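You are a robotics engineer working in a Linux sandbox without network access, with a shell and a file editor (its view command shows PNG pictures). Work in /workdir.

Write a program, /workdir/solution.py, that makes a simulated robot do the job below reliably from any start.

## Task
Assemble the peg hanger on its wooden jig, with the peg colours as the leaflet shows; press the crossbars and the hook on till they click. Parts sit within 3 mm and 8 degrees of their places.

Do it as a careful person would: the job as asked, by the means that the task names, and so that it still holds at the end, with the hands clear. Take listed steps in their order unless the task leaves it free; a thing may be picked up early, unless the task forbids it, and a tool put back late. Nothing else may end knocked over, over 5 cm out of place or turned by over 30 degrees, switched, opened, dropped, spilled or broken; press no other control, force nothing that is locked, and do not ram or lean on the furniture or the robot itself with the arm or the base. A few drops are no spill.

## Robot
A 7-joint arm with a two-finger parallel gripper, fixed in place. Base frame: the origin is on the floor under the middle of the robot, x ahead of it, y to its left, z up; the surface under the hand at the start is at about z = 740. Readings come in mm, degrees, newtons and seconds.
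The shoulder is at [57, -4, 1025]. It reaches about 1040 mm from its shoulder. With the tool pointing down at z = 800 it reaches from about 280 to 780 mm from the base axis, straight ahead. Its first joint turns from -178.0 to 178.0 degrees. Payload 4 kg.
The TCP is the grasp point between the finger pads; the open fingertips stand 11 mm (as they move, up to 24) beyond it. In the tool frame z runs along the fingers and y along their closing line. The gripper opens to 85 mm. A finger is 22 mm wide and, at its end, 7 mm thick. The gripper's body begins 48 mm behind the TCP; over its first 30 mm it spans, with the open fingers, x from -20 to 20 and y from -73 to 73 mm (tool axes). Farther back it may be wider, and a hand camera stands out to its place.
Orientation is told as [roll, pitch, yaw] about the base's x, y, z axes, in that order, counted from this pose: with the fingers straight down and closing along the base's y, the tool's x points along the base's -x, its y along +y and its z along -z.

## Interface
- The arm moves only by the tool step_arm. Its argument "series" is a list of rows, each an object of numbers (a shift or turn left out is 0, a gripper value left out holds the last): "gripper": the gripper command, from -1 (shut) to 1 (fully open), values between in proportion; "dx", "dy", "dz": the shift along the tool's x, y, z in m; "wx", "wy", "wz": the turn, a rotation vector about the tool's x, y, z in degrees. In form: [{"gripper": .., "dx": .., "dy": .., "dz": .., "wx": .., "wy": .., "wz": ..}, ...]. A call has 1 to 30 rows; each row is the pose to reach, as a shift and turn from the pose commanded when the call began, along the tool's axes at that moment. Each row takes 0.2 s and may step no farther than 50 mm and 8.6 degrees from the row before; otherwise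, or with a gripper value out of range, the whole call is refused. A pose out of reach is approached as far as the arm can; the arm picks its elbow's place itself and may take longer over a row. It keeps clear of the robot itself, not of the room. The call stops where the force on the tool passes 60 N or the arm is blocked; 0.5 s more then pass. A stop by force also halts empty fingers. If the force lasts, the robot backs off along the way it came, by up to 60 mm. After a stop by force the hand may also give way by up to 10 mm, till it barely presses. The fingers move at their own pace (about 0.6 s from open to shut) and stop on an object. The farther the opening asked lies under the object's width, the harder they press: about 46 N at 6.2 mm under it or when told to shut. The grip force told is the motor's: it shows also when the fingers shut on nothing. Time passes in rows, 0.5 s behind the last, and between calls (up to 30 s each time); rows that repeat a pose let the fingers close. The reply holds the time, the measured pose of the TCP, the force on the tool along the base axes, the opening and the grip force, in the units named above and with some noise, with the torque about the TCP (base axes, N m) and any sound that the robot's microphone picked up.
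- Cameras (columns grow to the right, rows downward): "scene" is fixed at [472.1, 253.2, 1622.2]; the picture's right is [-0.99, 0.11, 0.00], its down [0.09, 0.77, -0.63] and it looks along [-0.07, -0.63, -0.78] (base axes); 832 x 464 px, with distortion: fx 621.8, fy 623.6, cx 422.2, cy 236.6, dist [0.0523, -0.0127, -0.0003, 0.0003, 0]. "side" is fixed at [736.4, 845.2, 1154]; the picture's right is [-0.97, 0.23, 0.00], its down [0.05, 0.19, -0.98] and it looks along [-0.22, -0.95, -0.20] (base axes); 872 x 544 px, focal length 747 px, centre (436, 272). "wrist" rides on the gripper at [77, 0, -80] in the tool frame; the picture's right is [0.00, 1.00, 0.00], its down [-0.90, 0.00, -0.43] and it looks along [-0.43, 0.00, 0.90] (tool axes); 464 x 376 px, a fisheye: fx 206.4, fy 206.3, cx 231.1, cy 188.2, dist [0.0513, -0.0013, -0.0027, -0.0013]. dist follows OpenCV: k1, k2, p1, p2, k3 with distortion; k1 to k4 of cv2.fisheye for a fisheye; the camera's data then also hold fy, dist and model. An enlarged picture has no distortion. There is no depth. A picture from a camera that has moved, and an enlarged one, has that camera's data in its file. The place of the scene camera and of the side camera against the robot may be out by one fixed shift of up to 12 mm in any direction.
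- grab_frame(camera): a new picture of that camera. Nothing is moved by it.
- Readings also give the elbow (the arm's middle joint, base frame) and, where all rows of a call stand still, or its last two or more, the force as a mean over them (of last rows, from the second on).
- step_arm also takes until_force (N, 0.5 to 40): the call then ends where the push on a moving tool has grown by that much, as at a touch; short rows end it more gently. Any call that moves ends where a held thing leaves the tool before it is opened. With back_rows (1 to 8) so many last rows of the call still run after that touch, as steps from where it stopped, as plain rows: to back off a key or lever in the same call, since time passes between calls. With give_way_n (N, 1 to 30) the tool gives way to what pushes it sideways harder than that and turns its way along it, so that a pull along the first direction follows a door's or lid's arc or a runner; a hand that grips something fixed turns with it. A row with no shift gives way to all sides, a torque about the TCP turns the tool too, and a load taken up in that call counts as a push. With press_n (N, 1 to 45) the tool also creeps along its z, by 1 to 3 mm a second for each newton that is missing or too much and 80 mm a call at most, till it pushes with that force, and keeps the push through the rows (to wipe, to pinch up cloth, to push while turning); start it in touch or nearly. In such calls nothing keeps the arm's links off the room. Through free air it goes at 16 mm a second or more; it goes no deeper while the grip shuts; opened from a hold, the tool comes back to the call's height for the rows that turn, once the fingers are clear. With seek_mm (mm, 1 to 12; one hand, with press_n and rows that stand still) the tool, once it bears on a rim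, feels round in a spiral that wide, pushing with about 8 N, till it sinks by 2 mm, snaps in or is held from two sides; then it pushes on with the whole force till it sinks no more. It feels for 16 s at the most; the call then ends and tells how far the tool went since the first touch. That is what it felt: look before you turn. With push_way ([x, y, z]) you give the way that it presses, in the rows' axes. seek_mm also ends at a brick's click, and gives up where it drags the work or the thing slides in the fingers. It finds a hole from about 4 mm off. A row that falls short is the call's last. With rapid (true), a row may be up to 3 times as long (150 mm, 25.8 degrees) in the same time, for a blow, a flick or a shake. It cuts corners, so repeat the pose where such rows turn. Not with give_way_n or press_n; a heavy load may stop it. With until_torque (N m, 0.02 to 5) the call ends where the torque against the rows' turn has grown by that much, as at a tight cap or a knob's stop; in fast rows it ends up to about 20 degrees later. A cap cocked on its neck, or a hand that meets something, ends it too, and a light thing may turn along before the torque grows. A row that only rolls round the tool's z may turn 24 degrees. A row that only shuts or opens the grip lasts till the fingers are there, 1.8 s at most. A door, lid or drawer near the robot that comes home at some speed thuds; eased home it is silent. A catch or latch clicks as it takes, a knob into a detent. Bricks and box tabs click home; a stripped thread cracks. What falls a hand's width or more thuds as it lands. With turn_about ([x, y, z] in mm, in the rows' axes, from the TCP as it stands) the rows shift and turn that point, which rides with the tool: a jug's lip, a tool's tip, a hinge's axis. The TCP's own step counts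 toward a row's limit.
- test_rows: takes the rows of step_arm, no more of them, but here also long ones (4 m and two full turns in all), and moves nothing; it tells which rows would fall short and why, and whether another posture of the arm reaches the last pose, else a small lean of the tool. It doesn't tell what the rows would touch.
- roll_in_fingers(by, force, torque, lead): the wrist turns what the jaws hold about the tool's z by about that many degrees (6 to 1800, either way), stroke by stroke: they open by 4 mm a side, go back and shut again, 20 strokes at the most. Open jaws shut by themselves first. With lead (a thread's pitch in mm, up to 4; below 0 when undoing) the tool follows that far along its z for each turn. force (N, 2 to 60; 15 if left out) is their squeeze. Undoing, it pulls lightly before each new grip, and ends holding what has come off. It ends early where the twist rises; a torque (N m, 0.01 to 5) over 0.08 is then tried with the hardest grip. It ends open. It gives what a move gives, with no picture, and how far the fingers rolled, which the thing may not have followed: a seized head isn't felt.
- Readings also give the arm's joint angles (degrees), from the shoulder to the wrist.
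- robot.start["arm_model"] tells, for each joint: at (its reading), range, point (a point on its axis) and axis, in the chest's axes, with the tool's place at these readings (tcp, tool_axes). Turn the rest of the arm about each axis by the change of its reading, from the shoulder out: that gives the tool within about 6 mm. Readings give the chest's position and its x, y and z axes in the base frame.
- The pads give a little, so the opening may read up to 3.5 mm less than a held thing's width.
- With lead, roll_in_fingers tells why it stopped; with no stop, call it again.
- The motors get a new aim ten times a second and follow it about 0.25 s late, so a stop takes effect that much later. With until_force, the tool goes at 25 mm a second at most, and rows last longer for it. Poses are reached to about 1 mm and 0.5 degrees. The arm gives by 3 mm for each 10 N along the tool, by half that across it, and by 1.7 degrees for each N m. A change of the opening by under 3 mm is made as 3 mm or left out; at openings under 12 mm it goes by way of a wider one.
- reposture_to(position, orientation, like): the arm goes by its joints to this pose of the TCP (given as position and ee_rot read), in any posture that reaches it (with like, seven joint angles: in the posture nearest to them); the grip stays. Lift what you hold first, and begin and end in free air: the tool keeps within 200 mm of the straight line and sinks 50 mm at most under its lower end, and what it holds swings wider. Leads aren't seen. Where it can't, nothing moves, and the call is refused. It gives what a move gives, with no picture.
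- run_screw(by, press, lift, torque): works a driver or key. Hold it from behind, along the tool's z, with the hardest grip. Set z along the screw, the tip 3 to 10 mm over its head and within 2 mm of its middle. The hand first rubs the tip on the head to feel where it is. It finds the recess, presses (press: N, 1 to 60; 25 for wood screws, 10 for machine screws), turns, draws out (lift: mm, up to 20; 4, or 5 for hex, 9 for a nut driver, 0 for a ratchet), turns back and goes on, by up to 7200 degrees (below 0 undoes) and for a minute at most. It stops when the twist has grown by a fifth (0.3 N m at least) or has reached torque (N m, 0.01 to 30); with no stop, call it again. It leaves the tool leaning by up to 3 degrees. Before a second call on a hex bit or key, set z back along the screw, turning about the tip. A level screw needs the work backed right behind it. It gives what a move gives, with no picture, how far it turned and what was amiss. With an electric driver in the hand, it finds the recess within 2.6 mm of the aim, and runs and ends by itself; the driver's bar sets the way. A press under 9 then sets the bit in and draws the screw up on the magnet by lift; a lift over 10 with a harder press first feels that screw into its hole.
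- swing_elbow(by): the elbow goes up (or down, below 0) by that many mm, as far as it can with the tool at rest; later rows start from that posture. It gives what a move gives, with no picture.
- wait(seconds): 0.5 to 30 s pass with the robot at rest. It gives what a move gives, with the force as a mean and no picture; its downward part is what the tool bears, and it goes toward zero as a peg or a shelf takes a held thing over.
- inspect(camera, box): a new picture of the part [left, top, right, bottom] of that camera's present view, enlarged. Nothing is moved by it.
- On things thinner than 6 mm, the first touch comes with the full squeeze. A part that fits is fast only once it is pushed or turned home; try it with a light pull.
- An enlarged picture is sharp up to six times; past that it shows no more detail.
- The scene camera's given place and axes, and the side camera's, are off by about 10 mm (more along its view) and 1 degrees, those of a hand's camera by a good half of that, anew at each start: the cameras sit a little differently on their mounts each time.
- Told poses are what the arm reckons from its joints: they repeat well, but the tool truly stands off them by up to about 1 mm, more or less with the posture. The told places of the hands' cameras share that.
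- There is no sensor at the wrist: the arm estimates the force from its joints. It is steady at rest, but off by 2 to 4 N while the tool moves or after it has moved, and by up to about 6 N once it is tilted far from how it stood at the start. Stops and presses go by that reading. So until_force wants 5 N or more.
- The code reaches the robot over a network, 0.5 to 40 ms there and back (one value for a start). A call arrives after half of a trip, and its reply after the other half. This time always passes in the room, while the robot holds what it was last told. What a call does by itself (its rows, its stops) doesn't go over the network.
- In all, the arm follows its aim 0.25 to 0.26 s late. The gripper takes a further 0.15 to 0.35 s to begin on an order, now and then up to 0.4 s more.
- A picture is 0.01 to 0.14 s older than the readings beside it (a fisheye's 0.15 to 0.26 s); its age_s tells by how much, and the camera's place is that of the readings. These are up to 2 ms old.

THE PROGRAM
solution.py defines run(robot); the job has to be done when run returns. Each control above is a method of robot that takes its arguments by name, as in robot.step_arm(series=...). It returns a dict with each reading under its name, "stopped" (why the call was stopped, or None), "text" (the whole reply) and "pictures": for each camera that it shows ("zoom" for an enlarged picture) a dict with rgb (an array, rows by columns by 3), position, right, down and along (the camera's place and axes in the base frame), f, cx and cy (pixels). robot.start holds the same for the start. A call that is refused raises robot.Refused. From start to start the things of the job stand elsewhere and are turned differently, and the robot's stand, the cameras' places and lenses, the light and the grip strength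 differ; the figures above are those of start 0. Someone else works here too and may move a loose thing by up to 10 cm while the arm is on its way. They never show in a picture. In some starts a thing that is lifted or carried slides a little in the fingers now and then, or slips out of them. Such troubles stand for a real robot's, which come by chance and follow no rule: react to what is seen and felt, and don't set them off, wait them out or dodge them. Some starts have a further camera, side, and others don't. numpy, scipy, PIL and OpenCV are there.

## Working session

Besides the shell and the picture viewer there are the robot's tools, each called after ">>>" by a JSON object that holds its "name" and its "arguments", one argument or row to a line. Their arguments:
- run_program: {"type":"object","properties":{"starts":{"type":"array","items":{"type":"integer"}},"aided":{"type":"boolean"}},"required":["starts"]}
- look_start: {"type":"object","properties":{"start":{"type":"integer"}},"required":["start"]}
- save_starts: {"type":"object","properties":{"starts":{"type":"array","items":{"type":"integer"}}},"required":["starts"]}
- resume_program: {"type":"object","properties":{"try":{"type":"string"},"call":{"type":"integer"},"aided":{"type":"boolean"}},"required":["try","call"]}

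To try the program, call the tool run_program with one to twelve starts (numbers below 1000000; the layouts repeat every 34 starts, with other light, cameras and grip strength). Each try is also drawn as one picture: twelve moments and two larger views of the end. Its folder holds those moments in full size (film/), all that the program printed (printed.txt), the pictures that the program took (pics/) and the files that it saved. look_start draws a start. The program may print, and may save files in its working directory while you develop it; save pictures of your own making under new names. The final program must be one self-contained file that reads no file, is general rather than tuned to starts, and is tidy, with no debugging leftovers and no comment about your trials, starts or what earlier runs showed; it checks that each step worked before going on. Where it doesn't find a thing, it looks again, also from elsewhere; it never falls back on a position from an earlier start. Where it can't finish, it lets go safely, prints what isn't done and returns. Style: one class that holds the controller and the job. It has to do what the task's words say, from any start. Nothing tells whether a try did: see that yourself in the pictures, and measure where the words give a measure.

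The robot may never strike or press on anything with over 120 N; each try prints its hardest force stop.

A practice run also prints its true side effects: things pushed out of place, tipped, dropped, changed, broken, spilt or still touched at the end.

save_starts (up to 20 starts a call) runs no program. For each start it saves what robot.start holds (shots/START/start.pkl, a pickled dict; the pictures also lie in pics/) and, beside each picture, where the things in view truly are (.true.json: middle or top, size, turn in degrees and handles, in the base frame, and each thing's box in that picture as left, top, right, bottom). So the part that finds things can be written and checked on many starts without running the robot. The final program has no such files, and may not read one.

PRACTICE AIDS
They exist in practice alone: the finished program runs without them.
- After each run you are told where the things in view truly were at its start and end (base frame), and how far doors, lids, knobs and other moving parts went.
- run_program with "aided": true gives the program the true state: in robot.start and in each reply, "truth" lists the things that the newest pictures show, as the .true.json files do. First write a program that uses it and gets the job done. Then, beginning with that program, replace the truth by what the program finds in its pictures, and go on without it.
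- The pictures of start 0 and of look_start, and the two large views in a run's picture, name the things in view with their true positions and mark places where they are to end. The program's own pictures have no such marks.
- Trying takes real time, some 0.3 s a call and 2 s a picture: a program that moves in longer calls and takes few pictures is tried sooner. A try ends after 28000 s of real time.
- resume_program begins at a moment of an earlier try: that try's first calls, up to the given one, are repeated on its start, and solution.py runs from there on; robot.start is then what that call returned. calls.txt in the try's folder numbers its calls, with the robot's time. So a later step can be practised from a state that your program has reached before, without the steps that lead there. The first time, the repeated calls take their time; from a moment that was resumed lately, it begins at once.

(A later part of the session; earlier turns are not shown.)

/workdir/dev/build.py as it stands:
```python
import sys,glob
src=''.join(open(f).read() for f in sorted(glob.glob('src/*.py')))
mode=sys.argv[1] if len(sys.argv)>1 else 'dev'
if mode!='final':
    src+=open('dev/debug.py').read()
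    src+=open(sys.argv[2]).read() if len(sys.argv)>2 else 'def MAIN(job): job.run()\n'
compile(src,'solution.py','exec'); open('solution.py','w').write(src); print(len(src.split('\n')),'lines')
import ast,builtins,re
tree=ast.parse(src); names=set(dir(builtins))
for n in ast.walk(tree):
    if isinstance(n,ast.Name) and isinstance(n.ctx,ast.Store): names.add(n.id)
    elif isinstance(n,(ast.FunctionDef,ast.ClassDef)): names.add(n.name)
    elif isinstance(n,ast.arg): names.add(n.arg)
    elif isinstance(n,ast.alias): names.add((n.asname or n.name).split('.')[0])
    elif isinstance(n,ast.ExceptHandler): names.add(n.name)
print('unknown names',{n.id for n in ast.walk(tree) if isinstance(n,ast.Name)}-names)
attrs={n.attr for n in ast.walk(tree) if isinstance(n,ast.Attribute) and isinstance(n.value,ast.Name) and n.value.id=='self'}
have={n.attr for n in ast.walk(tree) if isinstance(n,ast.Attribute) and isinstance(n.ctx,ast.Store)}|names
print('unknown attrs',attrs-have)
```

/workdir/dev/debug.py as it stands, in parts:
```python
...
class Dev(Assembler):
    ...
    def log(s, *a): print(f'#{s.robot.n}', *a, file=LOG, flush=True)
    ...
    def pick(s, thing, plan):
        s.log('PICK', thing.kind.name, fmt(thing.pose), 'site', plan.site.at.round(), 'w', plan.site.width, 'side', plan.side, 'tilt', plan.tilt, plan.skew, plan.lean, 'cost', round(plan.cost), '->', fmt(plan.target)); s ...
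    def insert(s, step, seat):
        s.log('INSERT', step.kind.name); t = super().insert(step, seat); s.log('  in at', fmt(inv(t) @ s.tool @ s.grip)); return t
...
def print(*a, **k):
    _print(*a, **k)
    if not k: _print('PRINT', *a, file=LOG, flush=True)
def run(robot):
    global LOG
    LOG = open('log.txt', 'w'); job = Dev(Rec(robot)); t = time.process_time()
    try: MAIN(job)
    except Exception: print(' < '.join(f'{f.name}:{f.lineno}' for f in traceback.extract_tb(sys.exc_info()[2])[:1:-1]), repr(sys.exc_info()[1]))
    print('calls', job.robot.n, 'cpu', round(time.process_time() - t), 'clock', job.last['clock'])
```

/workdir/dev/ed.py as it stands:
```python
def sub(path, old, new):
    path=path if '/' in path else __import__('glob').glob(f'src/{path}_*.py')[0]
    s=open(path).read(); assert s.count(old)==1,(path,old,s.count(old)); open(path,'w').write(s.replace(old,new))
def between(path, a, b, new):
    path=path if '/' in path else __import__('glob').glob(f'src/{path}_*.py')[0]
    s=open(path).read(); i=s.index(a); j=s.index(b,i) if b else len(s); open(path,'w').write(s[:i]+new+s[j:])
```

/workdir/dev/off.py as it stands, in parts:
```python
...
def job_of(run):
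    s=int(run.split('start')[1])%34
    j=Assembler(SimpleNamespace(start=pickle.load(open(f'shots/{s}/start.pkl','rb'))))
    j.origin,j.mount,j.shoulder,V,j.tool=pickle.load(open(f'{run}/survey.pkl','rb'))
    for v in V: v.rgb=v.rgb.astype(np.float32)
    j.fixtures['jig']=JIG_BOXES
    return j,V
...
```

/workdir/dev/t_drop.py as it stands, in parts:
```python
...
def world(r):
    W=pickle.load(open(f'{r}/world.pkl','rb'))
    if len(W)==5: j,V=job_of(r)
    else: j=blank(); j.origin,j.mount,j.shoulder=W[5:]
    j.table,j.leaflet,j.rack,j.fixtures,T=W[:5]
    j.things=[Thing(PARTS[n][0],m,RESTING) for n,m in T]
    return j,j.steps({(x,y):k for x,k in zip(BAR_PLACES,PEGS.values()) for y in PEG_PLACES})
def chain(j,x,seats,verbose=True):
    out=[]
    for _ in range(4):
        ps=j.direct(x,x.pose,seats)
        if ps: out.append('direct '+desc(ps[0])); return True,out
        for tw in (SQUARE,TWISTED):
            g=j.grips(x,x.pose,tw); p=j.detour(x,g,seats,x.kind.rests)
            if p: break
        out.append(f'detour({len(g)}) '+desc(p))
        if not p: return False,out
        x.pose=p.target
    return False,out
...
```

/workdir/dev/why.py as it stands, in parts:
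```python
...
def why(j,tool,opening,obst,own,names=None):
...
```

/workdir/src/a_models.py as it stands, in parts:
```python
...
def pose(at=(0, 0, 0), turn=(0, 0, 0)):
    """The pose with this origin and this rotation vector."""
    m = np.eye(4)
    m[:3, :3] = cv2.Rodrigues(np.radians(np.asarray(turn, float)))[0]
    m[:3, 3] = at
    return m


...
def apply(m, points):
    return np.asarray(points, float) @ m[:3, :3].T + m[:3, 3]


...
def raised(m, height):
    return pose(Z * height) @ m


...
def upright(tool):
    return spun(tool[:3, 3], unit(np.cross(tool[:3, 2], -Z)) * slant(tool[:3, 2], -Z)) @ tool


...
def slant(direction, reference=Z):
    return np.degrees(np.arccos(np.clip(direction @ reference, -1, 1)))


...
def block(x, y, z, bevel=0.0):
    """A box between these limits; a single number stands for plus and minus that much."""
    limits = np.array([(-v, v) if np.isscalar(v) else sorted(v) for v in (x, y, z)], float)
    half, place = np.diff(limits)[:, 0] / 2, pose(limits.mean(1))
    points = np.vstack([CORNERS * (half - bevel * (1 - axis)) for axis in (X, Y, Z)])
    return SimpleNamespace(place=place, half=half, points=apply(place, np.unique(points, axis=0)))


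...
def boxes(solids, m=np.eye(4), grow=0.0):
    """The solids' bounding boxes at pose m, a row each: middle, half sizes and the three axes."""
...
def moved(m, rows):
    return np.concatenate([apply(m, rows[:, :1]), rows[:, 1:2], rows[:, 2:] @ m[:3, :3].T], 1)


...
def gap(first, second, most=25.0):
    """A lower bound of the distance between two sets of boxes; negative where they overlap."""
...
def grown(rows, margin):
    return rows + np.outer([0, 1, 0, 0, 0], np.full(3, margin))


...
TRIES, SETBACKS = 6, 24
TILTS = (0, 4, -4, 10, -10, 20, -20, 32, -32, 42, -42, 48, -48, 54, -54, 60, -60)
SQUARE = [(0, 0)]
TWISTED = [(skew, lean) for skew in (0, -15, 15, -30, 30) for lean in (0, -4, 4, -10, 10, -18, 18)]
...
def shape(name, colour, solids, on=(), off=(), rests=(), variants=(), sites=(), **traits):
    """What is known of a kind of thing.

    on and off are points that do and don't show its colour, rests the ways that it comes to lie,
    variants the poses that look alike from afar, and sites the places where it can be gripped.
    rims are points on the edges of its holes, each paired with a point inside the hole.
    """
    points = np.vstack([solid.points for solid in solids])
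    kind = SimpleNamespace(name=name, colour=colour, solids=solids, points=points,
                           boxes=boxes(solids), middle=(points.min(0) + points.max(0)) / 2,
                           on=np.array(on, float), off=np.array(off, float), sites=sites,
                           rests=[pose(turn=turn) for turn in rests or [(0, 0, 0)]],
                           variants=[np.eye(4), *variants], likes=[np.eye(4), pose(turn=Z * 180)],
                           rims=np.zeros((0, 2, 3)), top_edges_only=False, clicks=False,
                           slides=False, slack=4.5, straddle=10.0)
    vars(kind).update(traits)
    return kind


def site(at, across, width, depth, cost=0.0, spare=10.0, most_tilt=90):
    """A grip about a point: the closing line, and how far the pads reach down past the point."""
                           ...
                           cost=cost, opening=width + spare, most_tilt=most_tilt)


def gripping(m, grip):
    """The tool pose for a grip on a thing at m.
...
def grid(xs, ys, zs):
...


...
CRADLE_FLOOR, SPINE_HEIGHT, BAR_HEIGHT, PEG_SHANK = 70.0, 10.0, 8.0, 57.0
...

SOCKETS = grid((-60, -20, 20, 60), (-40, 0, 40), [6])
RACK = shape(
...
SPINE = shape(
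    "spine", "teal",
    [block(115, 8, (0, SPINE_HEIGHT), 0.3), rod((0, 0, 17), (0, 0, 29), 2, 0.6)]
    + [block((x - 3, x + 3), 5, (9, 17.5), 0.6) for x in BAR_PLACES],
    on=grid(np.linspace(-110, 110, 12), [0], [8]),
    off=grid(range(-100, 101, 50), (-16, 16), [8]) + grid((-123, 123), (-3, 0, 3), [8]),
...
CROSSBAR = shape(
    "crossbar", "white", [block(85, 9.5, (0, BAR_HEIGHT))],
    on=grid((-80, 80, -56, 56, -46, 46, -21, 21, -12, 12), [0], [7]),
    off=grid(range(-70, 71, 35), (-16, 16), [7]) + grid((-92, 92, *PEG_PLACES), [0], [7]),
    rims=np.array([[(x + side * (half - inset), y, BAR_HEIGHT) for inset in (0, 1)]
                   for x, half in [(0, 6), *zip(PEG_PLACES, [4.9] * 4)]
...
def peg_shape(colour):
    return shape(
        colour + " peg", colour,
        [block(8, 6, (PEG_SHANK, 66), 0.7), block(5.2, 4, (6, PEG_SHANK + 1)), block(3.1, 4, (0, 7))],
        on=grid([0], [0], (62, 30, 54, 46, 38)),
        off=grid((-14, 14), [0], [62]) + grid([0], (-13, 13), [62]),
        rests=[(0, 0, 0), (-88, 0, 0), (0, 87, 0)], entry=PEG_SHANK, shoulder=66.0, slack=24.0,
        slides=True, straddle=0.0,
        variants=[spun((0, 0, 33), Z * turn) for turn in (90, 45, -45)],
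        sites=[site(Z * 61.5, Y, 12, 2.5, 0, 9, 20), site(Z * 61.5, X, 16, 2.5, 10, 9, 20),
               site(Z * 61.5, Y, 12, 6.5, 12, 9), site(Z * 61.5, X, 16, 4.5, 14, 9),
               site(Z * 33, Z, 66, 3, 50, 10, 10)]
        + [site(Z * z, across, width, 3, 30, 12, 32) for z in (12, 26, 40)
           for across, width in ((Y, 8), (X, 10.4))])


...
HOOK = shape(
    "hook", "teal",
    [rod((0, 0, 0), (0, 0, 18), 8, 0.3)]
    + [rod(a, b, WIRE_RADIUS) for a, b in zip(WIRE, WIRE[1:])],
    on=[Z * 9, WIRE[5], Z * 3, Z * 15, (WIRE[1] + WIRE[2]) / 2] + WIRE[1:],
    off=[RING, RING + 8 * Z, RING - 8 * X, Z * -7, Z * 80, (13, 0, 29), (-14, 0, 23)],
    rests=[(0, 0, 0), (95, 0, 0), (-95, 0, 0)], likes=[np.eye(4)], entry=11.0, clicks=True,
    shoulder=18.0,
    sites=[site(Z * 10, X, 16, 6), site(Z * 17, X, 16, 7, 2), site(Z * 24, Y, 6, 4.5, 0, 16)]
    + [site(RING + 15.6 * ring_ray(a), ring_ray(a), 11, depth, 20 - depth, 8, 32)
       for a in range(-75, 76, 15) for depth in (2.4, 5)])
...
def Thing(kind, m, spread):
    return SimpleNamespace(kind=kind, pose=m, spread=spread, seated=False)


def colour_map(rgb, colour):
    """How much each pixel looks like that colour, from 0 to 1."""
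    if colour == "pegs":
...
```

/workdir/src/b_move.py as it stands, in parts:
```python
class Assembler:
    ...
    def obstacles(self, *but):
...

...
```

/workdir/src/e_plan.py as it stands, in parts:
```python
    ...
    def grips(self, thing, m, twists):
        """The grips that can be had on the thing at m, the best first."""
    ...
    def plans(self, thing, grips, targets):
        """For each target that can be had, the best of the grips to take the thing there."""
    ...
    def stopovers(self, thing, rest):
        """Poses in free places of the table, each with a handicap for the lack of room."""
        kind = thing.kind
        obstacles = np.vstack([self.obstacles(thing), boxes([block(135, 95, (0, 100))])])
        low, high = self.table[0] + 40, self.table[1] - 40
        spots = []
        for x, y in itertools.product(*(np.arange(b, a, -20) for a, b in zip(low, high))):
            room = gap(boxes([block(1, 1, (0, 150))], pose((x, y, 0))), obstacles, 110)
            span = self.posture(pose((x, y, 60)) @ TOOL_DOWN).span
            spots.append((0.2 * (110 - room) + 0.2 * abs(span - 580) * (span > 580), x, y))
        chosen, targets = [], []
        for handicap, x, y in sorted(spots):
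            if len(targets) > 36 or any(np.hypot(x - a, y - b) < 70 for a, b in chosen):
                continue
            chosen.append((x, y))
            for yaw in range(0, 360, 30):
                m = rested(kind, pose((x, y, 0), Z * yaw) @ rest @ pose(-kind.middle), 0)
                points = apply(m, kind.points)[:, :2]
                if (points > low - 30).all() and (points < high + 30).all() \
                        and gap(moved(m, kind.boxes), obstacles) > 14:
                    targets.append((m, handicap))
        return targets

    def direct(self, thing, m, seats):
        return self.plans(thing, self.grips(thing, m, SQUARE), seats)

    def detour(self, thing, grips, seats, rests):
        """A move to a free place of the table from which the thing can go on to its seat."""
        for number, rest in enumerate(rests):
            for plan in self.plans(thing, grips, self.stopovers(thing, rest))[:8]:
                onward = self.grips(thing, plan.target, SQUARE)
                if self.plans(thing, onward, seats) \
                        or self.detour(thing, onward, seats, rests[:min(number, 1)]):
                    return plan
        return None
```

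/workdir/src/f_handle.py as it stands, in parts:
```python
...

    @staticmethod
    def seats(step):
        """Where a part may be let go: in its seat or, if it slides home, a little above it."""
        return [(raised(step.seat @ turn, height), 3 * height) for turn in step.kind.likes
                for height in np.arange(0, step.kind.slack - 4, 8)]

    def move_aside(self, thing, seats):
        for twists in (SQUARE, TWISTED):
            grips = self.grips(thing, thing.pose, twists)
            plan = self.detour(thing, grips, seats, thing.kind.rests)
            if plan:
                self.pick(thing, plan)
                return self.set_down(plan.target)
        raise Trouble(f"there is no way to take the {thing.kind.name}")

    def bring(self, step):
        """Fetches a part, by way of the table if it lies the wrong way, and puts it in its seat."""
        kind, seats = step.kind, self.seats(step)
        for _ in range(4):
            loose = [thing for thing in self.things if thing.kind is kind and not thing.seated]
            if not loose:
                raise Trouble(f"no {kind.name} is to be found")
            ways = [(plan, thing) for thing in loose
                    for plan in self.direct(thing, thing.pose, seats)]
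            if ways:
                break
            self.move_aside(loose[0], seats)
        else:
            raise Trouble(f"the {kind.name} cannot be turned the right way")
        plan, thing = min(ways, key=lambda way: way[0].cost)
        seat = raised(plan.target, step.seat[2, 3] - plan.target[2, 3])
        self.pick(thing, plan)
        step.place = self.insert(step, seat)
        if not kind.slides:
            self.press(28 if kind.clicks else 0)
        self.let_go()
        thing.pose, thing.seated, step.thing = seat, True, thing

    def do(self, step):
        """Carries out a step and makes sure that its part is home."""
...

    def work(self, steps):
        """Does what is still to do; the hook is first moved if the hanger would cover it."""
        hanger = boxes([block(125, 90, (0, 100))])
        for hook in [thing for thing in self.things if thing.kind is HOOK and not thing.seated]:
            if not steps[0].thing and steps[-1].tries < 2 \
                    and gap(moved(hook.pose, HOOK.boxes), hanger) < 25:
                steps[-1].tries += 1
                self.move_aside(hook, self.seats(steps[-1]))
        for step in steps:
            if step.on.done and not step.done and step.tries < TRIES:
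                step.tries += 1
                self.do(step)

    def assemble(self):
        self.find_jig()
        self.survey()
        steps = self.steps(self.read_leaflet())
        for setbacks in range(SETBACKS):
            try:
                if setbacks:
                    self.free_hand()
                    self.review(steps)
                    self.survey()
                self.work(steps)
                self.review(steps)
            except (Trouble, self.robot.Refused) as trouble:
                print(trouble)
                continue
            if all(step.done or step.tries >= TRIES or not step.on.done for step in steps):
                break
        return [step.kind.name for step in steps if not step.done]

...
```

```bash
cd /workdir && cat > dev/t_27.py <<'E'
exec(open('dev/why.py').read().split("if __name__=='__main__':\n    j,steps=world('runs/012_start27'); h=next(x for x in j.things if x.kind is HOOK); print(h.pose.round(2), j.leaflet[:3,3])\n    ob")[0])
j,steps=world('runs/012_start27'); h=next(x for x in j.things if x.kind is HOOK); ob=j.obstacles(h)
from collections import Counter
for k,s in enumerate(HOOK.sites):
    if k==2 or (k>2 and k%2==0): continue
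    C=Counter()
    for side,tilt,(sk,ln) in itertools.product((1,-1),TILTS[:7],TWISTED):
        if abs(ln)>4 and k>1: continue
        g=SimpleNamespace(site=s,side=side,tilt=tilt,skew=sk,lean=ln); t=gripping(h.pose,g)
        w=why(j,t,s.opening-3+0.4*abs(sk),ob,moved(h.pose,HOOK.boxes))
        if w.startswith('way'):
            key=' '.join(w.split()[2:-1]); v=float(w.split()[-1]); C[key]=max(C.get(key,(-99,)),(v,tilt,sk,ln,w.split()[1]))
    print(k,apply(h.pose,s.at).round(),dict(C))
E
python dev/t_27.py; python - <<'E'
exec(open('/workdir/dev/off.py').read())
j,V=job_of('runs/012_start27'); 
im=V[4].rgb[:,:,::-1].clip(0,255).astype(np.uint8); cv2.imwrite('v/a.png',cv2.resize(im,None,fx=1.8,fy=1.8,interpolation=cv2.INTER_CUBIC))
E
```

```text
0 [ 36. -79.   9.] {'obst[0. 0. 4.]': (-0.7, 10, 0, 10, 'hand5'), 'obst[ 0. -50. 44.]': (-7.0, 10, 0, -4, 'hand0'), 'obst[ 75. -50. 44.]': (-5.2, 20, -30, -4, 'hand0'), 'obst[ 19. -195. 129.]': (-3.3, 10, 30, 4, 'hand8'), 'obst[-75. -50. 44.]': (-12.8, -20, 15, 4, 'hand13'), 'obst[109. -10. 74.]': (-6.3, -20, -30, -4, 'hand13'), 'obst[109. 10. 74.]': (-10.0, -20, -30, -10, 'hand13')}
1 [ 29. -79.   8.] {'obst[0. 0. 4.]': (-1.2, 10, 0, 4, 'hand6'), 'obst[ 0. -50. 44.]': (-6.1, 4, 0, -4, 'hand0'), 'obst[ 75. -50. 44.]': (-6.4, 20, 0, 18, 'hand0'), 'obst[109. -10. 74.]': (-7.9, -20, -30, 4, 'hand13'), 'obst[109. 10. 74.]': (-13.5, -20, -30, -10, 'hand13')}
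3 [ -9. -96.   5.] {'obst[ 0. -50. 44.]': (-11.3, 10, -15, -4, 'hand4')}
5 [-12. -95.   4.] {'obst[ 0. -50. 44.]': (-13.4, 20, -15, -4, 'hand4')}
7 [-16. -93.   4.] {'obst[ 19. -195. 129.]': (-13.8, 0, 0, -4, 'hand13'), 'obst[ 0. -50. 44.]': (-12.6, 0, 0, 4, 'hand8')}
9 [-18. -89.   4.] {'obst[ 19. -195. 129.]': (-15.7, 4, 0, -4, 'hand13'), 'obst[ 0. -50. 44.]': (-10.4, -4, 0, 4, 'hand8')}
11 [-20. -86.   4.] {'obst[ 19. -195. 129.]': (-19.6, 4, 0, -4, 'hand13'), 'obst[ 0. -50. 44.]': (-5.0, -4, 0, -4, 'hand0')}
13 [-21. -82.   4.] {'obst[ 19. -195. 129.]': (-16.8, 4, 0, -4, 'hand13'), 'obst[ 0. -50. 44.]': (-11.5, 10, -15, 4, 'hand4'), 'obst[-75. -50. 44.]': (-12.2, 20, 0, 4, 'hand0')}
15 [-21. -78.   4.] {'obst[ 19. -195. 129.]': (-13.6, 4, 0, 4, 'hand13'), 'obst[ 0. -50. 44.]': (-7.4, 10, -15, 4, 'hand0'), 'obst[-75. -50. 44.]': (-16.1, 20, -15, 4, 'hand0'), 'obst[0. 0. 2.]': (-3.5, -4, 0, 4, 'hand5')}
17 [-19. -74.   4.] {'obst[ 19. -195. 129.]': (-10.2, 4, 0, 0, 'hand13'), 'obst[-75. -50. 44.]': (-5.8, -4, 0, 0, 'hand0'), 'obst[ 0. -50. 44.]': (-3.7, -4, 0, 4, 'hand0'), 'obst[ 0. 50. 44.]': (-16.9, -20, -15, 4, 'hand13')}
19 [-17. -70.   4.] {'obst[ 19. -195. 129.]': (-7.1, 0, 0, 0, 'hand13'), 'obst[0. 0. 4.]': (-6.3, 0, 0, 0, 'hand1'), 'obst[ 0. -50. 44.]': (-6.6, 4, 0, -4, 'hand0'), 'obst[-75. -50. 44.]': (-10.5, 10, -15, 4, 'hand8'), 'obst[ 0. 50. 44.]': (-16.6, -20, -30, 4, 'hand13')}
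21 [-14. -68.   4.] {'obst[ 0. -50. 44.]': (-6.0, 0, 0, 0, 'hand0'), 'obst[0. 0. 4.]': (-6.2, 4, 0, -4, 'hand1'), 'obst[-75. -50. 44.]': (-6.6, 4, -15, -4, 'hand0'), 'obst[ 19. -195. 129.]': (-7.6, -4, -15, 4, 'hand13'), 'obst[109. -10. 74.]': (-11.8, -20, 0, 4, 'hand13')}
23 [-10. -66.   5.] {'obst[ 0. -50. 44.]': (-5.7, 0, -15, 0, 'hand0'), 'obst[0. 0. 4.]': (-5.9, 4, -30, 4, 'hand5'), 'obst[ 19. -195. 129.]': (-5.9, -4, -30, 4, 'hand13'), 'obst[109. -10. 74.]': (-9.3, -20, -15, -4, 'hand13')}
```

View /workdir/v/a.png

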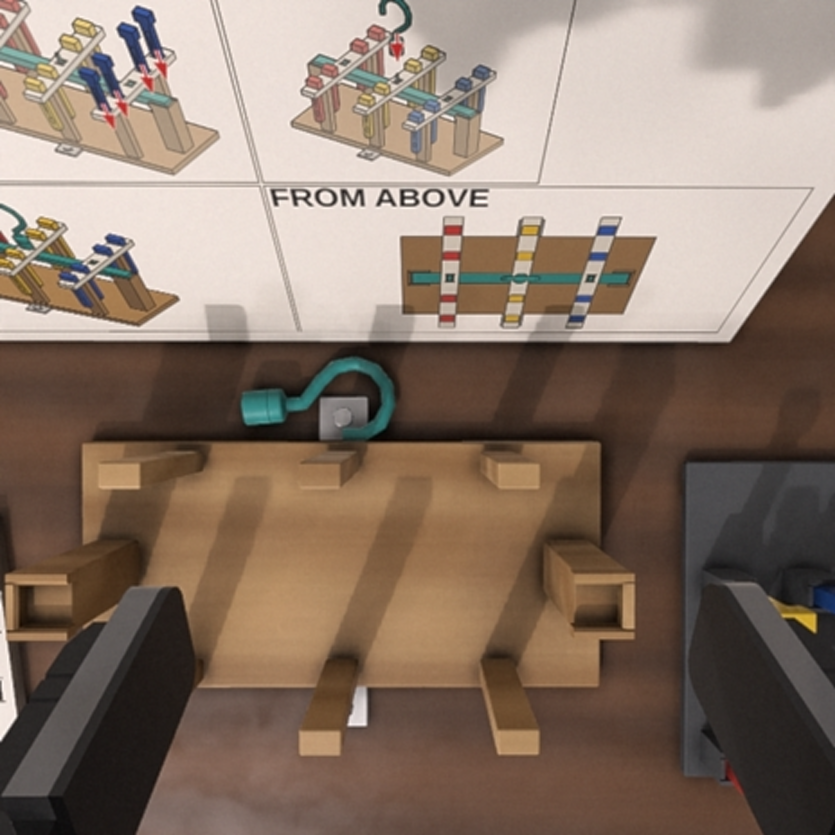

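```bash
cd /workdir && python - <<'E'
exec(open('dev/ed.py').read())
sub('a','''    sites=[site(Z * 10, X, 16, 6), site(Z * 17, X, 16, 7, 2), site(Z * 24, Y, 6, 4.5, 0, 16)]
''','''    sites=[site(Z * 10, X, 16, 6), site(Z * 17, X, 16, 7, 2), site(Z * 24, Y, 6, 4.5, 0, 16),
           site(Z * 10, X, 16, 3, 25, 8, 10)]
''')
E
python dev/t_drop.py | head -12
```

```text
[[ -0.06   0.09  -0.99  45.75]
 [  1.     0.    -0.06 -78.  ]
 [  0.    -1.    -0.09   9.51]
 [  0.     0.     0.     1.  ]] [  20.07 -110.46    0.  ]
detour(16) at[ 0.  0. 10.] w16 d3 s1 t0 k0 l10 c77 -> [328. 132.  10.] z[-1.   0.  -0.1]
detour(149) at[ 0.  0. 17.] w16 d7 s-1 t54 k0 l0 c47 -> [292. 132.  -0.] z[0. 0. 1.]
direct at[ 0.  0. 24.] w6 d4.5 s1 t0 k0 l0 c0 -> [ 0.  0. 88.] z[0. 0. 1.]
9
detour(90) at[ 0.  0. 62.] w16 d4.5 s-1 t32 k-30 l10 c93 -> [252.  12.   0.] z[0. 0. 1.]
direct at[ 0.  0. 62.] w12 d2.5 s1 t0 k0 l0 c0 -> [ 0. 33. 31.] z[0. 0. 1.]
3
detour(101) at[ 0.  0. 62.] w12 d6.5 s1 t32 k-30 l10 c93 -> [252.  12.   0.] z[0. 0. 1.]
```

```bash
cd /workdir && python - <<'E'
exec(open('dev/ed.py').read())
sub('a','''entry=PEG_SHANK, shoulder=66.0, slack=24.0,
''','''entry=PEG_SHANK, shoulder=66.0, slack=24.0,
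''')
sub('e','''            spots.append((0.2 * (110 - room) + 0.2 * abs(span - 580) * (span > 580), x, y))''',
'''            risk = (110 - room) + max(0, span - 580) + 2 * max(0, y - high[1] + 60)
            spots.append((0.2 * risk, x, y))''')
sub('e','''        obstacles = np.vstack([self.obstacles(thing), boxes([block(135, 95, (0, 100))])])''','''        obstacles = np.vstack([self.obstacles(thing), grown(HANGER, 10)])''')
sub('a','''SOCKETS = grid(''','''HANGER = boxes([block(125, 90, (0, 100))])

SOCKETS = grid(''')
sub('a','''    return SimpleNamespace(kind=kind, pose=m, spread=spread, seated=False)''','''    return SimpleNamespace(kind=kind, pose=m, spread=spread, seated=False)


def room_to_hanger(thing):
    return gap(moved(thing.pose, thing.kind.boxes), HANGER)''')
between('f','    @staticmethod\n    def seats','    def move_aside','''    @staticmethod
    def seats(step):
        return [(step.seat @ turn, 0) for turn in step.kind.likes]

''')
sub('f','''        plan, thing = min(ways, key=lambda way: way[0].cost)
        seat = raised(plan.target, step.seat[2, 3] - plan.target[2, 3])
        self.pick(thing, plan)
        step.place = self.insert(step, seat)
''','''        plan, thing = min(ways, key=lambda way: way[0].cost + 2 * room_to_hanger(way[1]))
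        self.pick(thing, plan)
        step.place = self.insert(step, plan.target)
''')
sub('f','thing.pose, thing.seated, step.thing = seat, True, thing','thing.pose, thing.seated, step.thing = plan.target, True, thing')
sub('e','''        return self.plans(thing, self.grips(thing, m, SQUARE), seats)
''','''        """The ways to take the thing from m straight to a seat, with the hand nearly upright."""
        return [plan for plan in self.plans(thing, self.grips(thing, m, SQUARE), seats)
                if slant(plan.target[:3, 2], m[:3, 2]) < 30]
''')
sub('e','''                onward = self.grips(thing, plan.target, SQUARE)
                if self.plans(thing, onward, seats) \\
                        or self.detour(thing, onward, seats, rests[:min(number, 1)]):
                    return plan
''','''                if self.direct(thing, plan.target, seats) or self.detour(
                        thing, self.grips(thing, plan.target, SQUARE), seats, rests[:min(number, 1)]):
                    return plan
''')
between('f','    def work(','    def assemble','''    def work(self, steps):
        """Does what is still to do; small parts that the hanger would cover are first moved."""
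        for step in steps:
            for thing in self.things:
                if thing.kind is step.kind and thing.kind not in (SPINE, CROSSBAR) and step.tries < 2 \\
                        and not (step.thing or thing.seated) and room_to_hanger(thing) < 25:
                    step.tries += 1
                    self.move_aside(thing, self.seats(step))
        for step in steps:
            if step.on.done and not step.done and step.tries < TRIES:
                step.tries += 1
                self.do(step)

''')
sub('f','thing.kind not in (SPINE, CROSSBAR)','thing.kind.small')
sub('a','slides=False, slack','small=False, slides=False, slack')
sub('a','slides=True, straddle','small=True, slides=True, straddle')
sub('a','''    shoulder=18.0,
''','''    small=True, shoulder=18.0,
''')
sub('dev/t_drop.py',"def chain","def chain")
E
cat > dev/m_full.py <<'E'
def MAIN(job):
    global SETBACKS
    SETBACKS=6
    job.run()
E
python dev/t_drop.py | tail -10; python dev/build.py dev dev/m_full.py
cat > dev/ev.py <<'E'
import sys,glob,re
for r in sorted(glob.glob(f'runs/{sys.argv[1]}*')):
    L=open(r+'/log.txt').read().split('\n'); print('==',r); last=''
    for k,l in enumerate(L):
        if ' PICK ' in l: last=l
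        if 'PRINT' in l and 'calls' not in l and 'assembled' not in l:
            print('  ',k,last[:110],'\n      ',next((x for x in L[k::-1] if ' step' in x),'')[:95],'\n      ',l[:120])
        elif 'STRAIGHTEN' in l or ('found' in l and k>60 and ('peg' in l or len(sys.argv)>2)): print('  ',k,l[:110])
E
```

```text
detour(16) at[ 0.  0. 10.] w16 d3 s1 t0 k0 l10 c96 -> [314.  41.  10.] z[ 0.5  0.9 -0.1]
detour(134) at[ 0.  0. 17.] w16 d7 s1 t-42 k0 l0 c57 -> [252.  72.  -0.] z[0. 0. 1.]
direct at[ 0.  0. 24.] w6 d4.5 s1 t0 k0 l0 c0 -> [ 0.  0. 88.] z[0. 0. 1.]
13
detour(90) at[ 0.  0. 62.] w16 d4.5 s-1 t32 k-30 l10 c93 -> [252.  12.   0.] z[0. 0. 1.]
direct at[ 0.  0. 62.] w12 d2.5 s1 t0 k0 l0 c0 -> [ 0. 33. 31.] z[0. 0. 1.]
4
detour(101) at[ 0.  0. 62.] w12 d6.5 s1 t32 k-30 l10 c93 -> [252.  12.   0.] z[0. 0. 1.]
direct at[ 0.  0. 62.] w12 d2.5 s1 t0 k0 l0 c0 -> [ 0. 33. 31.] z[0. 0. 1.]
4
1513 lines
unknown names set()
unknown attrs set()
```

>>> {"name": "run_program", "arguments": {
  "starts": [36,38,42,61,44,55]
}}

```text
start 36: the program ran to its end; ended at 659 s after 366 calls; force stops 0; side effects: none; picture: runs/021_start36/film.png
truly, at the start (base frame, mm): hanger spine middle [653.0, -160.0, 754.0], turned -18.0 degrees; red peg middle [237.0, -590.0, 779.0], turned -135.0 degrees; red peg middle [237.0, -534.0, 779.0], turned -135.0 degrees; red peg middle [209.0, -675.0, 779.0], turned -135.0 degrees; red peg middle [209.0, -619.0, 779.0], turned -135.0 degrees; yellow peg middle [152.0, -619.0, 779.0], turned -135.0 degrees; yellow peg middle [293.0, -590.0, 779.0], turned -135.0 degrees; yellow peg middle [209.0, -562.0, 779.0], turned -135.0 degrees; yellow peg middle [237.0, -647.0, 779.0], turned -135.0 degrees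; blue peg middle [265.0, -619.0, 779.0], turned -135.0 degrees; blue peg middle [180.0, -590.0, 779.0], turned -135.0 degrees; blue peg middle [265.0, -562.0, 779.0], turned -135.0 degrees; blue peg middle [180.0, -647.0, 779.0], turned -135.0 degrees; white crossbar middle [441.0, -284.0, 744.0], turned -52.0 degrees; white crossbar middle [577.0, -321.0, 744.0], turned -136.0 degrees; white crossbar middle [602.0, -257.0, 744.0], turned -123.0 degrees
truly, at the end (base frame, mm): hanger spine middle [431.0, -467.0, 824.0], turned -135.0 degrees; red peg middle [461.0, -391.0, 805.0], turned -135.0 degrees; red peg middle [533.0, -462.0, 805.0], turned 45.0 degrees; red peg middle [359.0, -513.0, 756.0], turned -171.0 degrees; red peg middle [508.0, -438.0, 805.0], turned -135.0 degrees; yellow peg middle [152.0, -619.0, 779.0], turned -135.0 degrees; yellow peg middle [293.0, -590.0, 779.0], turned -135.0 degrees; yellow peg middle [209.0, -562.0, 779.0], turned -135.0 degrees; yellow peg middle [237.0, -647.0, 779.0], turned -135.0 degrees; blue peg middle [265.0, -619.0, 779.0], turned -135.0 degrees; blue peg middle [180.0, -590.0, 779.0], turned -135.0 degrees; blue peg middle [265.0, -562.0, 779.0], turned -135.0 degrees; blue peg middle [180.0, -647.0, 779.0], turned -135.0 degrees; white crossbar middle [378.0, -520.0, 824.0], turned -135.0 degrees; white crossbar middle [431.0, -467.0, 824.0], turned -135.0 degrees; white crossbar middle [484.0, -414.0, 824.0], turned -135.0 degrees
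the fingers met something near the crossbar
the arm was stopped on its way (stopped in row 9: the held thing left the tool; the commanded pose is now the measured one)
there is no way to take the red peg
there is no way to take the red peg
the red peg is not where it should be
there is no way to take the red peg
Not done: red peg, yellow peg, yellow peg, yellow peg, yellow peg, blue peg, blue peg, blue peg, blue peg, hook
calls 366 cpu 84 clock 658.9

start 38: the program ran to its end; ended at 311 s after 173 calls; force stops 0; side effects: none; picture: runs/021_start38/film.png
truly, at the start (base frame, mm): hanger spine middle [802.0, -317.0, 754.0], turned 132.0 degrees; red peg middle [308.0, -590.0, 779.0], turned -135.0 degrees; red peg middle [308.0, -534.0, 779.0], turned -135.0 degrees; red peg middle [279.0, -675.0, 779.0], turned -135.0 degrees; red peg middle [279.0, -619.0, 779.0], turned -135.0 degrees; yellow peg middle [223.0, -619.0, 779.0], turned -135.0 degrees; yellow peg middle [364.0, -590.0, 779.0], turned -135.0 degrees; yellow peg middle [279.0, -562.0, 779.0], turned -135.0 degrees; yellow peg middle [308.0, -647.0, 779.0], turned -135.0 degrees; blue peg middle [336.0, -619.0, 779.0], turned -135.0 degrees; blue peg middle [251.0, -590.0, 779.0], turned -135.0 degrees; blue peg middle [336.0, -562.0, 779.0], turned -135.0 degrees; blue peg middle [251.0, -647.0, 779.0], turned -135.0 degrees; white crossbar middle [411.0, -371.0, 744.0], turned -40.0 degrees; white crossbar middle [562.0, -308.0, 744.0], turned -134.0 degrees; white crossbar middle [609.0, -266.0, 744.0], turned -118.0 degrees
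truly, at the end (base frame, mm): hanger spine middle [466.0, -450.0, 757.0], turned 44.0 degrees; red peg middle [308.0, -590.0, 779.0], turned -135.0 degrees; red peg middle [308.0, -534.0, 779.0], turned -135.0 degrees; red peg middle [279.0, -675.0, 779.0], turned -135.0 degrees; red peg middle [279.0, -619.0, 779.0], turned -135.0 degrees; yellow peg middle [223.0, -619.0, 779.0], turned -135.0 degrees; yellow peg middle [364.0, -590.0, 779.0], turned -135.0 degrees; yellow peg middle [279.0, -562.0, 779.0], turned -135.0 degrees; yellow peg middle [308.0, -647.0, 779.0], turned -135.0 degrees; blue peg middle [336.0, -619.0, 779.0], turned -135.0 degrees; blue peg middle [251.0, -590.0, 779.0], turned -135.0 degrees; blue peg middle [336.0, -562.0, 779.0], turned -135.0 degrees; blue peg middle [251.0, -647.0, 779.0], turned -135.0 degrees; white crossbar middle [411.0, -371.0, 744.0], turned -40.0 degrees; white crossbar middle [562.0, -308.0, 744.0], turned -134.0 degrees; white crossbar middle [609.0, -266.0, 744.0], turned -118.0 degrees
the fingers have missed the hook
the fingers have missed the hook
the spine is not where it should be
a spine is out of its seat
there is no way to take the spine
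there is no way to take the spine
there is no way to take the spine
Not done: spine, crossbar, crossbar, crossbar, red peg, red peg, red peg, red peg, yellow peg, yellow peg, yellow peg, yellow peg, blue peg, blue peg, blue peg, blue peg, hook
calls 173 cpu 58 clock 310.5

start 42: the program ran to its end; ended at 1112 s after 592 calls; force stops 0; side effects: none; picture: runs/021_start42/film.png
truly, at the start (base frame, mm): hanger spine middle [699.0, -71.0, 754.0], turned -48.0 degrees; red peg middle [308.0, -449.0, 779.0], turned -135.0 degrees; red peg middle [308.0, -392.0, 779.0], turned -135.0 degrees; red peg middle [279.0, -534.0, 779.0], turned -135.0 degrees; red peg middle [279.0, -477.0, 779.0], turned -135.0 degrees; yellow peg middle [223.0, -477.0, 779.0], turned -135.0 degrees; yellow peg middle [364.0, -449.0, 779.0], turned -135.0 degrees; yellow peg middle [279.0, -421.0, 779.0], turned -135.0 degrees; yellow peg middle [308.0, -506.0, 779.0], turned -135.0 degrees; blue peg middle [336.0, -477.0, 779.0], turned -135.0 degrees; blue peg middle [251.0, -449.0, 779.0], turned -135.0 degrees; blue peg middle [336.0, -421.0, 779.0], turned -135.0 degrees; blue peg middle [251.0, -506.0, 779.0], turned -135.0 degrees; white crossbar middle [586.0, -193.0, 744.0], turned -144.0 degrees; white crossbar middle [613.0, -122.0, 744.0], turned -143.0 degrees; white crossbar middle [684.0, -123.0, 744.0], turned -133.0 degrees
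truly, at the end (base frame, mm): hanger spine middle [502.0, -326.0, 824.0], turned -135.0 degrees; red peg middle [603.0, -321.0, 805.0], turned 45.0 degrees; red peg middle [507.0, -225.0, 805.0], turned -135.0 degrees; red peg middle [578.0, -296.0, 805.0], turned -135.0 degrees; red peg middle [532.0, -249.0, 805.0], turned -135.0 degrees; yellow peg middle [525.0, -350.0, 805.0], turned -135.0 degrees; yellow peg middle [454.0, -278.0, 805.0], turned -135.0 degrees; yellow peg middle [550.0, -374.0, 805.0], turned 45.0 degrees; yellow peg middle [479.0, -303.0, 805.0], turned -135.0 degrees; blue peg middle [497.0, -427.0, 805.0], turned 45.0 degrees; blue peg middle [426.0, -355.0, 805.0], turned -135.0 degrees; blue peg middle [401.0, -331.0, 805.0], turned -134.0 degrees; blue peg middle [472.0, -403.0, 805.0], turned -134.0 degrees; white crossbar middle [555.0, -273.0, 824.0], turned -135.0 degrees; white crossbar middle [502.0, -326.0, 824.0], turned -135.0 degrees; white crossbar middle [449.0, -379.0, 824.0], turned -135.0 degrees
the fingers have missed the hook
a red peg is out of its seat
there is no way to take the red peg
the red peg is not where it should be
the red peg is not where it should be
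the red peg is not where it should be
there is no way to take the red peg
Not done: red peg, hook
calls 592 cpu 169 clock 1111.5

start 61: the program ran to its end; ended at 223 s after 139 calls; force stops 0; side effects: none; picture: runs/021_start61/film.png
truly, at the start (base frame, mm): hanger spine middle [854.0, -280.0, 754.0], turned -39.0 degrees; red peg middle [343.0, -555.0, 779.0], turned -135.0 degrees; red peg middle [343.0, -498.0, 779.0], turned -135.0 degrees; red peg middle [315.0, -640.0, 779.0], turned -135.0 degrees; red peg middle [315.0, -583.0, 779.0], turned -135.0 degrees; yellow peg middle [258.0, -583.0, 779.0], turned -135.0 degrees; yellow peg middle [400.0, -555.0, 779.0], turned -135.0 degrees; yellow peg middle [315.0, -527.0, 779.0], turned -135.0 degrees; yellow peg middle [343.0, -612.0, 779.0], turned -135.0 degrees; blue peg middle [371.0, -583.0, 779.0], turned -135.0 degrees; blue peg middle [287.0, -555.0, 779.0], turned -135.0 degrees; blue peg middle [371.0, -527.0, 779.0], turned -135.0 degrees; blue peg middle [287.0, -612.0, 779.0], turned -135.0 degrees; white crossbar middle [614.0, -268.0, 744.0], turned 52.0 degrees; white crossbar middle [660.0, -249.0, 744.0], turned -135.0 degrees; white crossbar middle [750.0, -257.0, 744.0], turned -140.0 degrees
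truly, at the end (base frame, mm): hanger spine middle [854.0, -280.0, 754.0], turned -39.0 degrees; red peg middle [343.0, -555.0, 779.0], turned -135.0 degrees; red peg middle [343.0, -498.0, 779.0], turned -135.0 degrees; red peg middle [315.0, -640.0, 779.0], turned -135.0 degrees; red peg middle [315.0, -583.0, 779.0], turned -135.0 degrees; yellow peg middle [258.0, -583.0, 779.0], turned -135.0 degrees; yellow peg middle [400.0, -555.0, 779.0], turned -135.0 degrees; yellow peg middle [315.0, -527.0, 779.0], turned -135.0 degrees; yellow peg middle [343.0, -612.0, 779.0], turned -135.0 degrees; blue peg middle [371.0, -583.0, 779.0], turned -135.0 degrees; blue peg middle [287.0, -555.0, 779.0], turned -135.0 degrees; blue peg middle [371.0, -527.0, 779.0], turned -135.0 degrees; blue peg middle [287.0, -612.0, 779.0], turned -135.0 degrees; white crossbar middle [614.0, -268.0, 744.0], turned 52.0 degrees; white crossbar middle [660.0, -249.0, 744.0], turned -135.0 degrees; white crossbar middle [750.0, -257.0, 744.0], turned -140.0 degrees
there is no way to take the hook
there is no way to take the hook
the spine is not where it should be
the spine is not where it should be
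the spine is not where it should be
the spine is not where it should be
Not done: spine, crossbar, crossbar, crossbar, red peg, red peg, red peg, red peg, yellow peg, yellow peg, yellow peg, yellow peg, blue peg, blue peg, blue peg, blue peg, hook
calls 139 cpu 47 clock 222.9

start 44: the program ran to its end; ended at 8 s after 4 calls; force stops 0; side effects: none; picture: runs/021_start44/film.png
truly, at the start (base frame, mm): hanger spine middle [770.0, -324.0, 754.0], turned 96.0 degrees; red peg middle [237.0, -590.0, 779.0], turned -135.0 degrees; red peg middle [237.0, -534.0, 779.0], turned -135.0 degrees; red peg middle [209.0, -675.0, 779.0], turned -135.0 degrees; red peg middle [209.0, -619.0, 779.0], turned -135.0 degrees; yellow peg middle [152.0, -619.0, 779.0], turned -135.0 degrees; yellow peg middle [294.0, -590.0, 779.0], turned -135.0 degrees; yellow peg middle [209.0, -562.0, 779.0], turned -135.0 degrees; yellow peg middle [237.0, -647.0, 779.0], turned -135.0 degrees; blue peg middle [265.0, -619.0, 779.0], turned -135.0 degrees; blue peg middle [181.0, -590.0, 779.0], turned -135.0 degrees; blue peg middle [265.0, -562.0, 779.0], turned -135.0 degrees; blue peg middle [181.0, -647.0, 779.0], turned -135.0 degrees; white crossbar middle [559.0, -357.0, 744.0], turned -124.0 degrees; white crossbar middle [607.0, -311.0, 744.0], turned -135.0 degrees; white crossbar middle [483.0, -250.0, 744.0], turned 142.0 degrees
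truly, at the end (base frame, mm): hanger spine middle [770.0, -324.0, 754.0], turned 96.0 degrees; red peg middle [237.0, -590.0, 779.0], turned -135.0 degrees; red peg middle [237.0, -534.0, 779.0], turned -135.0 degrees; red peg middle [209.0, -675.0, 779.0], turned -135.0 degrees; red peg middle [209.0, -619.0, 779.0], turned -135.0 degrees; yellow peg middle [152.0, -619.0, 779.0], turned -135.0 degrees; yellow peg middle [294.0, -590.0, 779.0], turned -135.0 degrees; yellow peg middle [209.0, -562.0, 779.0], turned -135.0 degrees; yellow peg middle [237.0, -647.0, 779.0], turned -135.0 degrees; blue peg middle [265.0, -619.0, 779.0], turned -135.0 degrees; blue peg middle [181.0, -590.0, 779.0], turned -135.0 degrees; blue peg middle [265.0, -562.0, 779.0], turned -135.0 degrees; blue peg middle [181.0, -647.0, 779.0], turned -135.0 degrees; white crossbar middle [559.0, -357.0, 744.0], turned -124.0 degrees; white crossbar middle [607.0, -311.0, 744.0], turned -135.0 degrees; white crossbar middle [483.0, -250.0, 744.0], turned 142.0 degrees
Not done: the whole hanger (the jig is not where it seemed to be)
calls 4 cpu 0 clock 8.3

start 55: the program ran to its end; ended at 652 s after 372 calls; force stops 0; side effects: ph spine on the floor; ph bar1 on the floor; ph bar2 on the floor; ph bar3 on the floor; picture: runs/021_start55/film.png
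truly, at the start (base frame, mm): hanger spine middle [824.0, -255.0, 754.0], turned -54.0 degrees; red peg middle [343.0, -555.0, 779.0], turned -135.0 degrees; red peg middle [343.0, -498.0, 779.0], turned -135.0 degrees; red peg middle [315.0, -640.0, 779.0], turned -135.0 degrees; red peg middle [315.0, -583.0, 779.0], turned -135.0 degrees; yellow peg middle [258.0, -583.0, 779.0], turned -135.0 degrees; yellow peg middle [400.0, -555.0, 779.0], turned -135.0 degrees; yellow peg middle [315.0, -527.0, 779.0], turned -135.0 degrees; yellow peg middle [343.0, -612.0, 779.0], turned -135.0 degrees; blue peg middle [371.0, -583.0, 779.0], turned -135.0 degrees; blue peg middle [287.0, -555.0, 779.0], turned -135.0 degrees; blue peg middle [371.0, -527.0, 779.0], turned -135.0 degrees; blue peg middle [287.0, -612.0, 779.0], turned -135.0 degrees; white crossbar middle [590.0, -290.0, 744.0], turned -128.0 degrees; white crossbar middle [657.0, -273.0, 744.0], turned -126.0 degrees; white crossbar middle [712.0, -231.0, 744.0], turned -137.0 degrees
truly, at the end (base frame, mm): hanger spine middle [297.0, -369.0, 14.0], turned -121.0 degrees; red peg middle [343.0, -555.0, 779.0], turned -135.0 degrees; red peg middle [343.0, -498.0, 779.0], turned -135.0 degrees; red peg middle [315.0, -640.0, 779.0], turned -135.0 degrees; red peg middle [637.0, -232.0, 773.0], turned -136.0 degrees; yellow peg middle [258.0, -583.0, 779.0], turned -135.0 degrees; yellow peg middle [400.0, -555.0, 779.0], turned -135.0 degrees; yellow peg middle [315.0, -526.0, 779.0], turned -135.0 degrees; yellow peg middle [343.0, -612.0, 779.0], turned -135.0 degrees; blue peg middle [371.0, -583.0, 779.0], turned -135.0 degrees; blue peg middle [287.0, -555.0, 779.0], turned -135.0 degrees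; blue peg middle [371.0, -527.0, 779.0], turned -135.0 degrees; blue peg middle [287.0, -612.0, 779.0], turned -135.0 degrees; white crossbar middle [336.0, -305.0, 15.0], turned -121.0 degrees; white crossbar middle [258.0, -433.0, 15.0], turned -121.0 degrees; white crossbar middle [297.0, -369.0, 15.0], turned -121.0 degrees
the crossbar is not where it should be
a crossbar is out of its seat
the spine is not where it should be
a spine is out of its seat
a crossbar is out of its seat
a crossbar is out of its seat
the crossbar is not where it should be
the spine is not where it should be
a spine is out of its seat
the jig is not where it should be
no spine is to be found
Not done: spine, crossbar, crossbar, crossbar, red peg, red peg, red peg, red peg, yellow peg, yellow peg, yellow peg, yellow peg, blue peg, blue peg, blue peg, blue peg, hook
calls 372 cpu 93 clock 652.2
```

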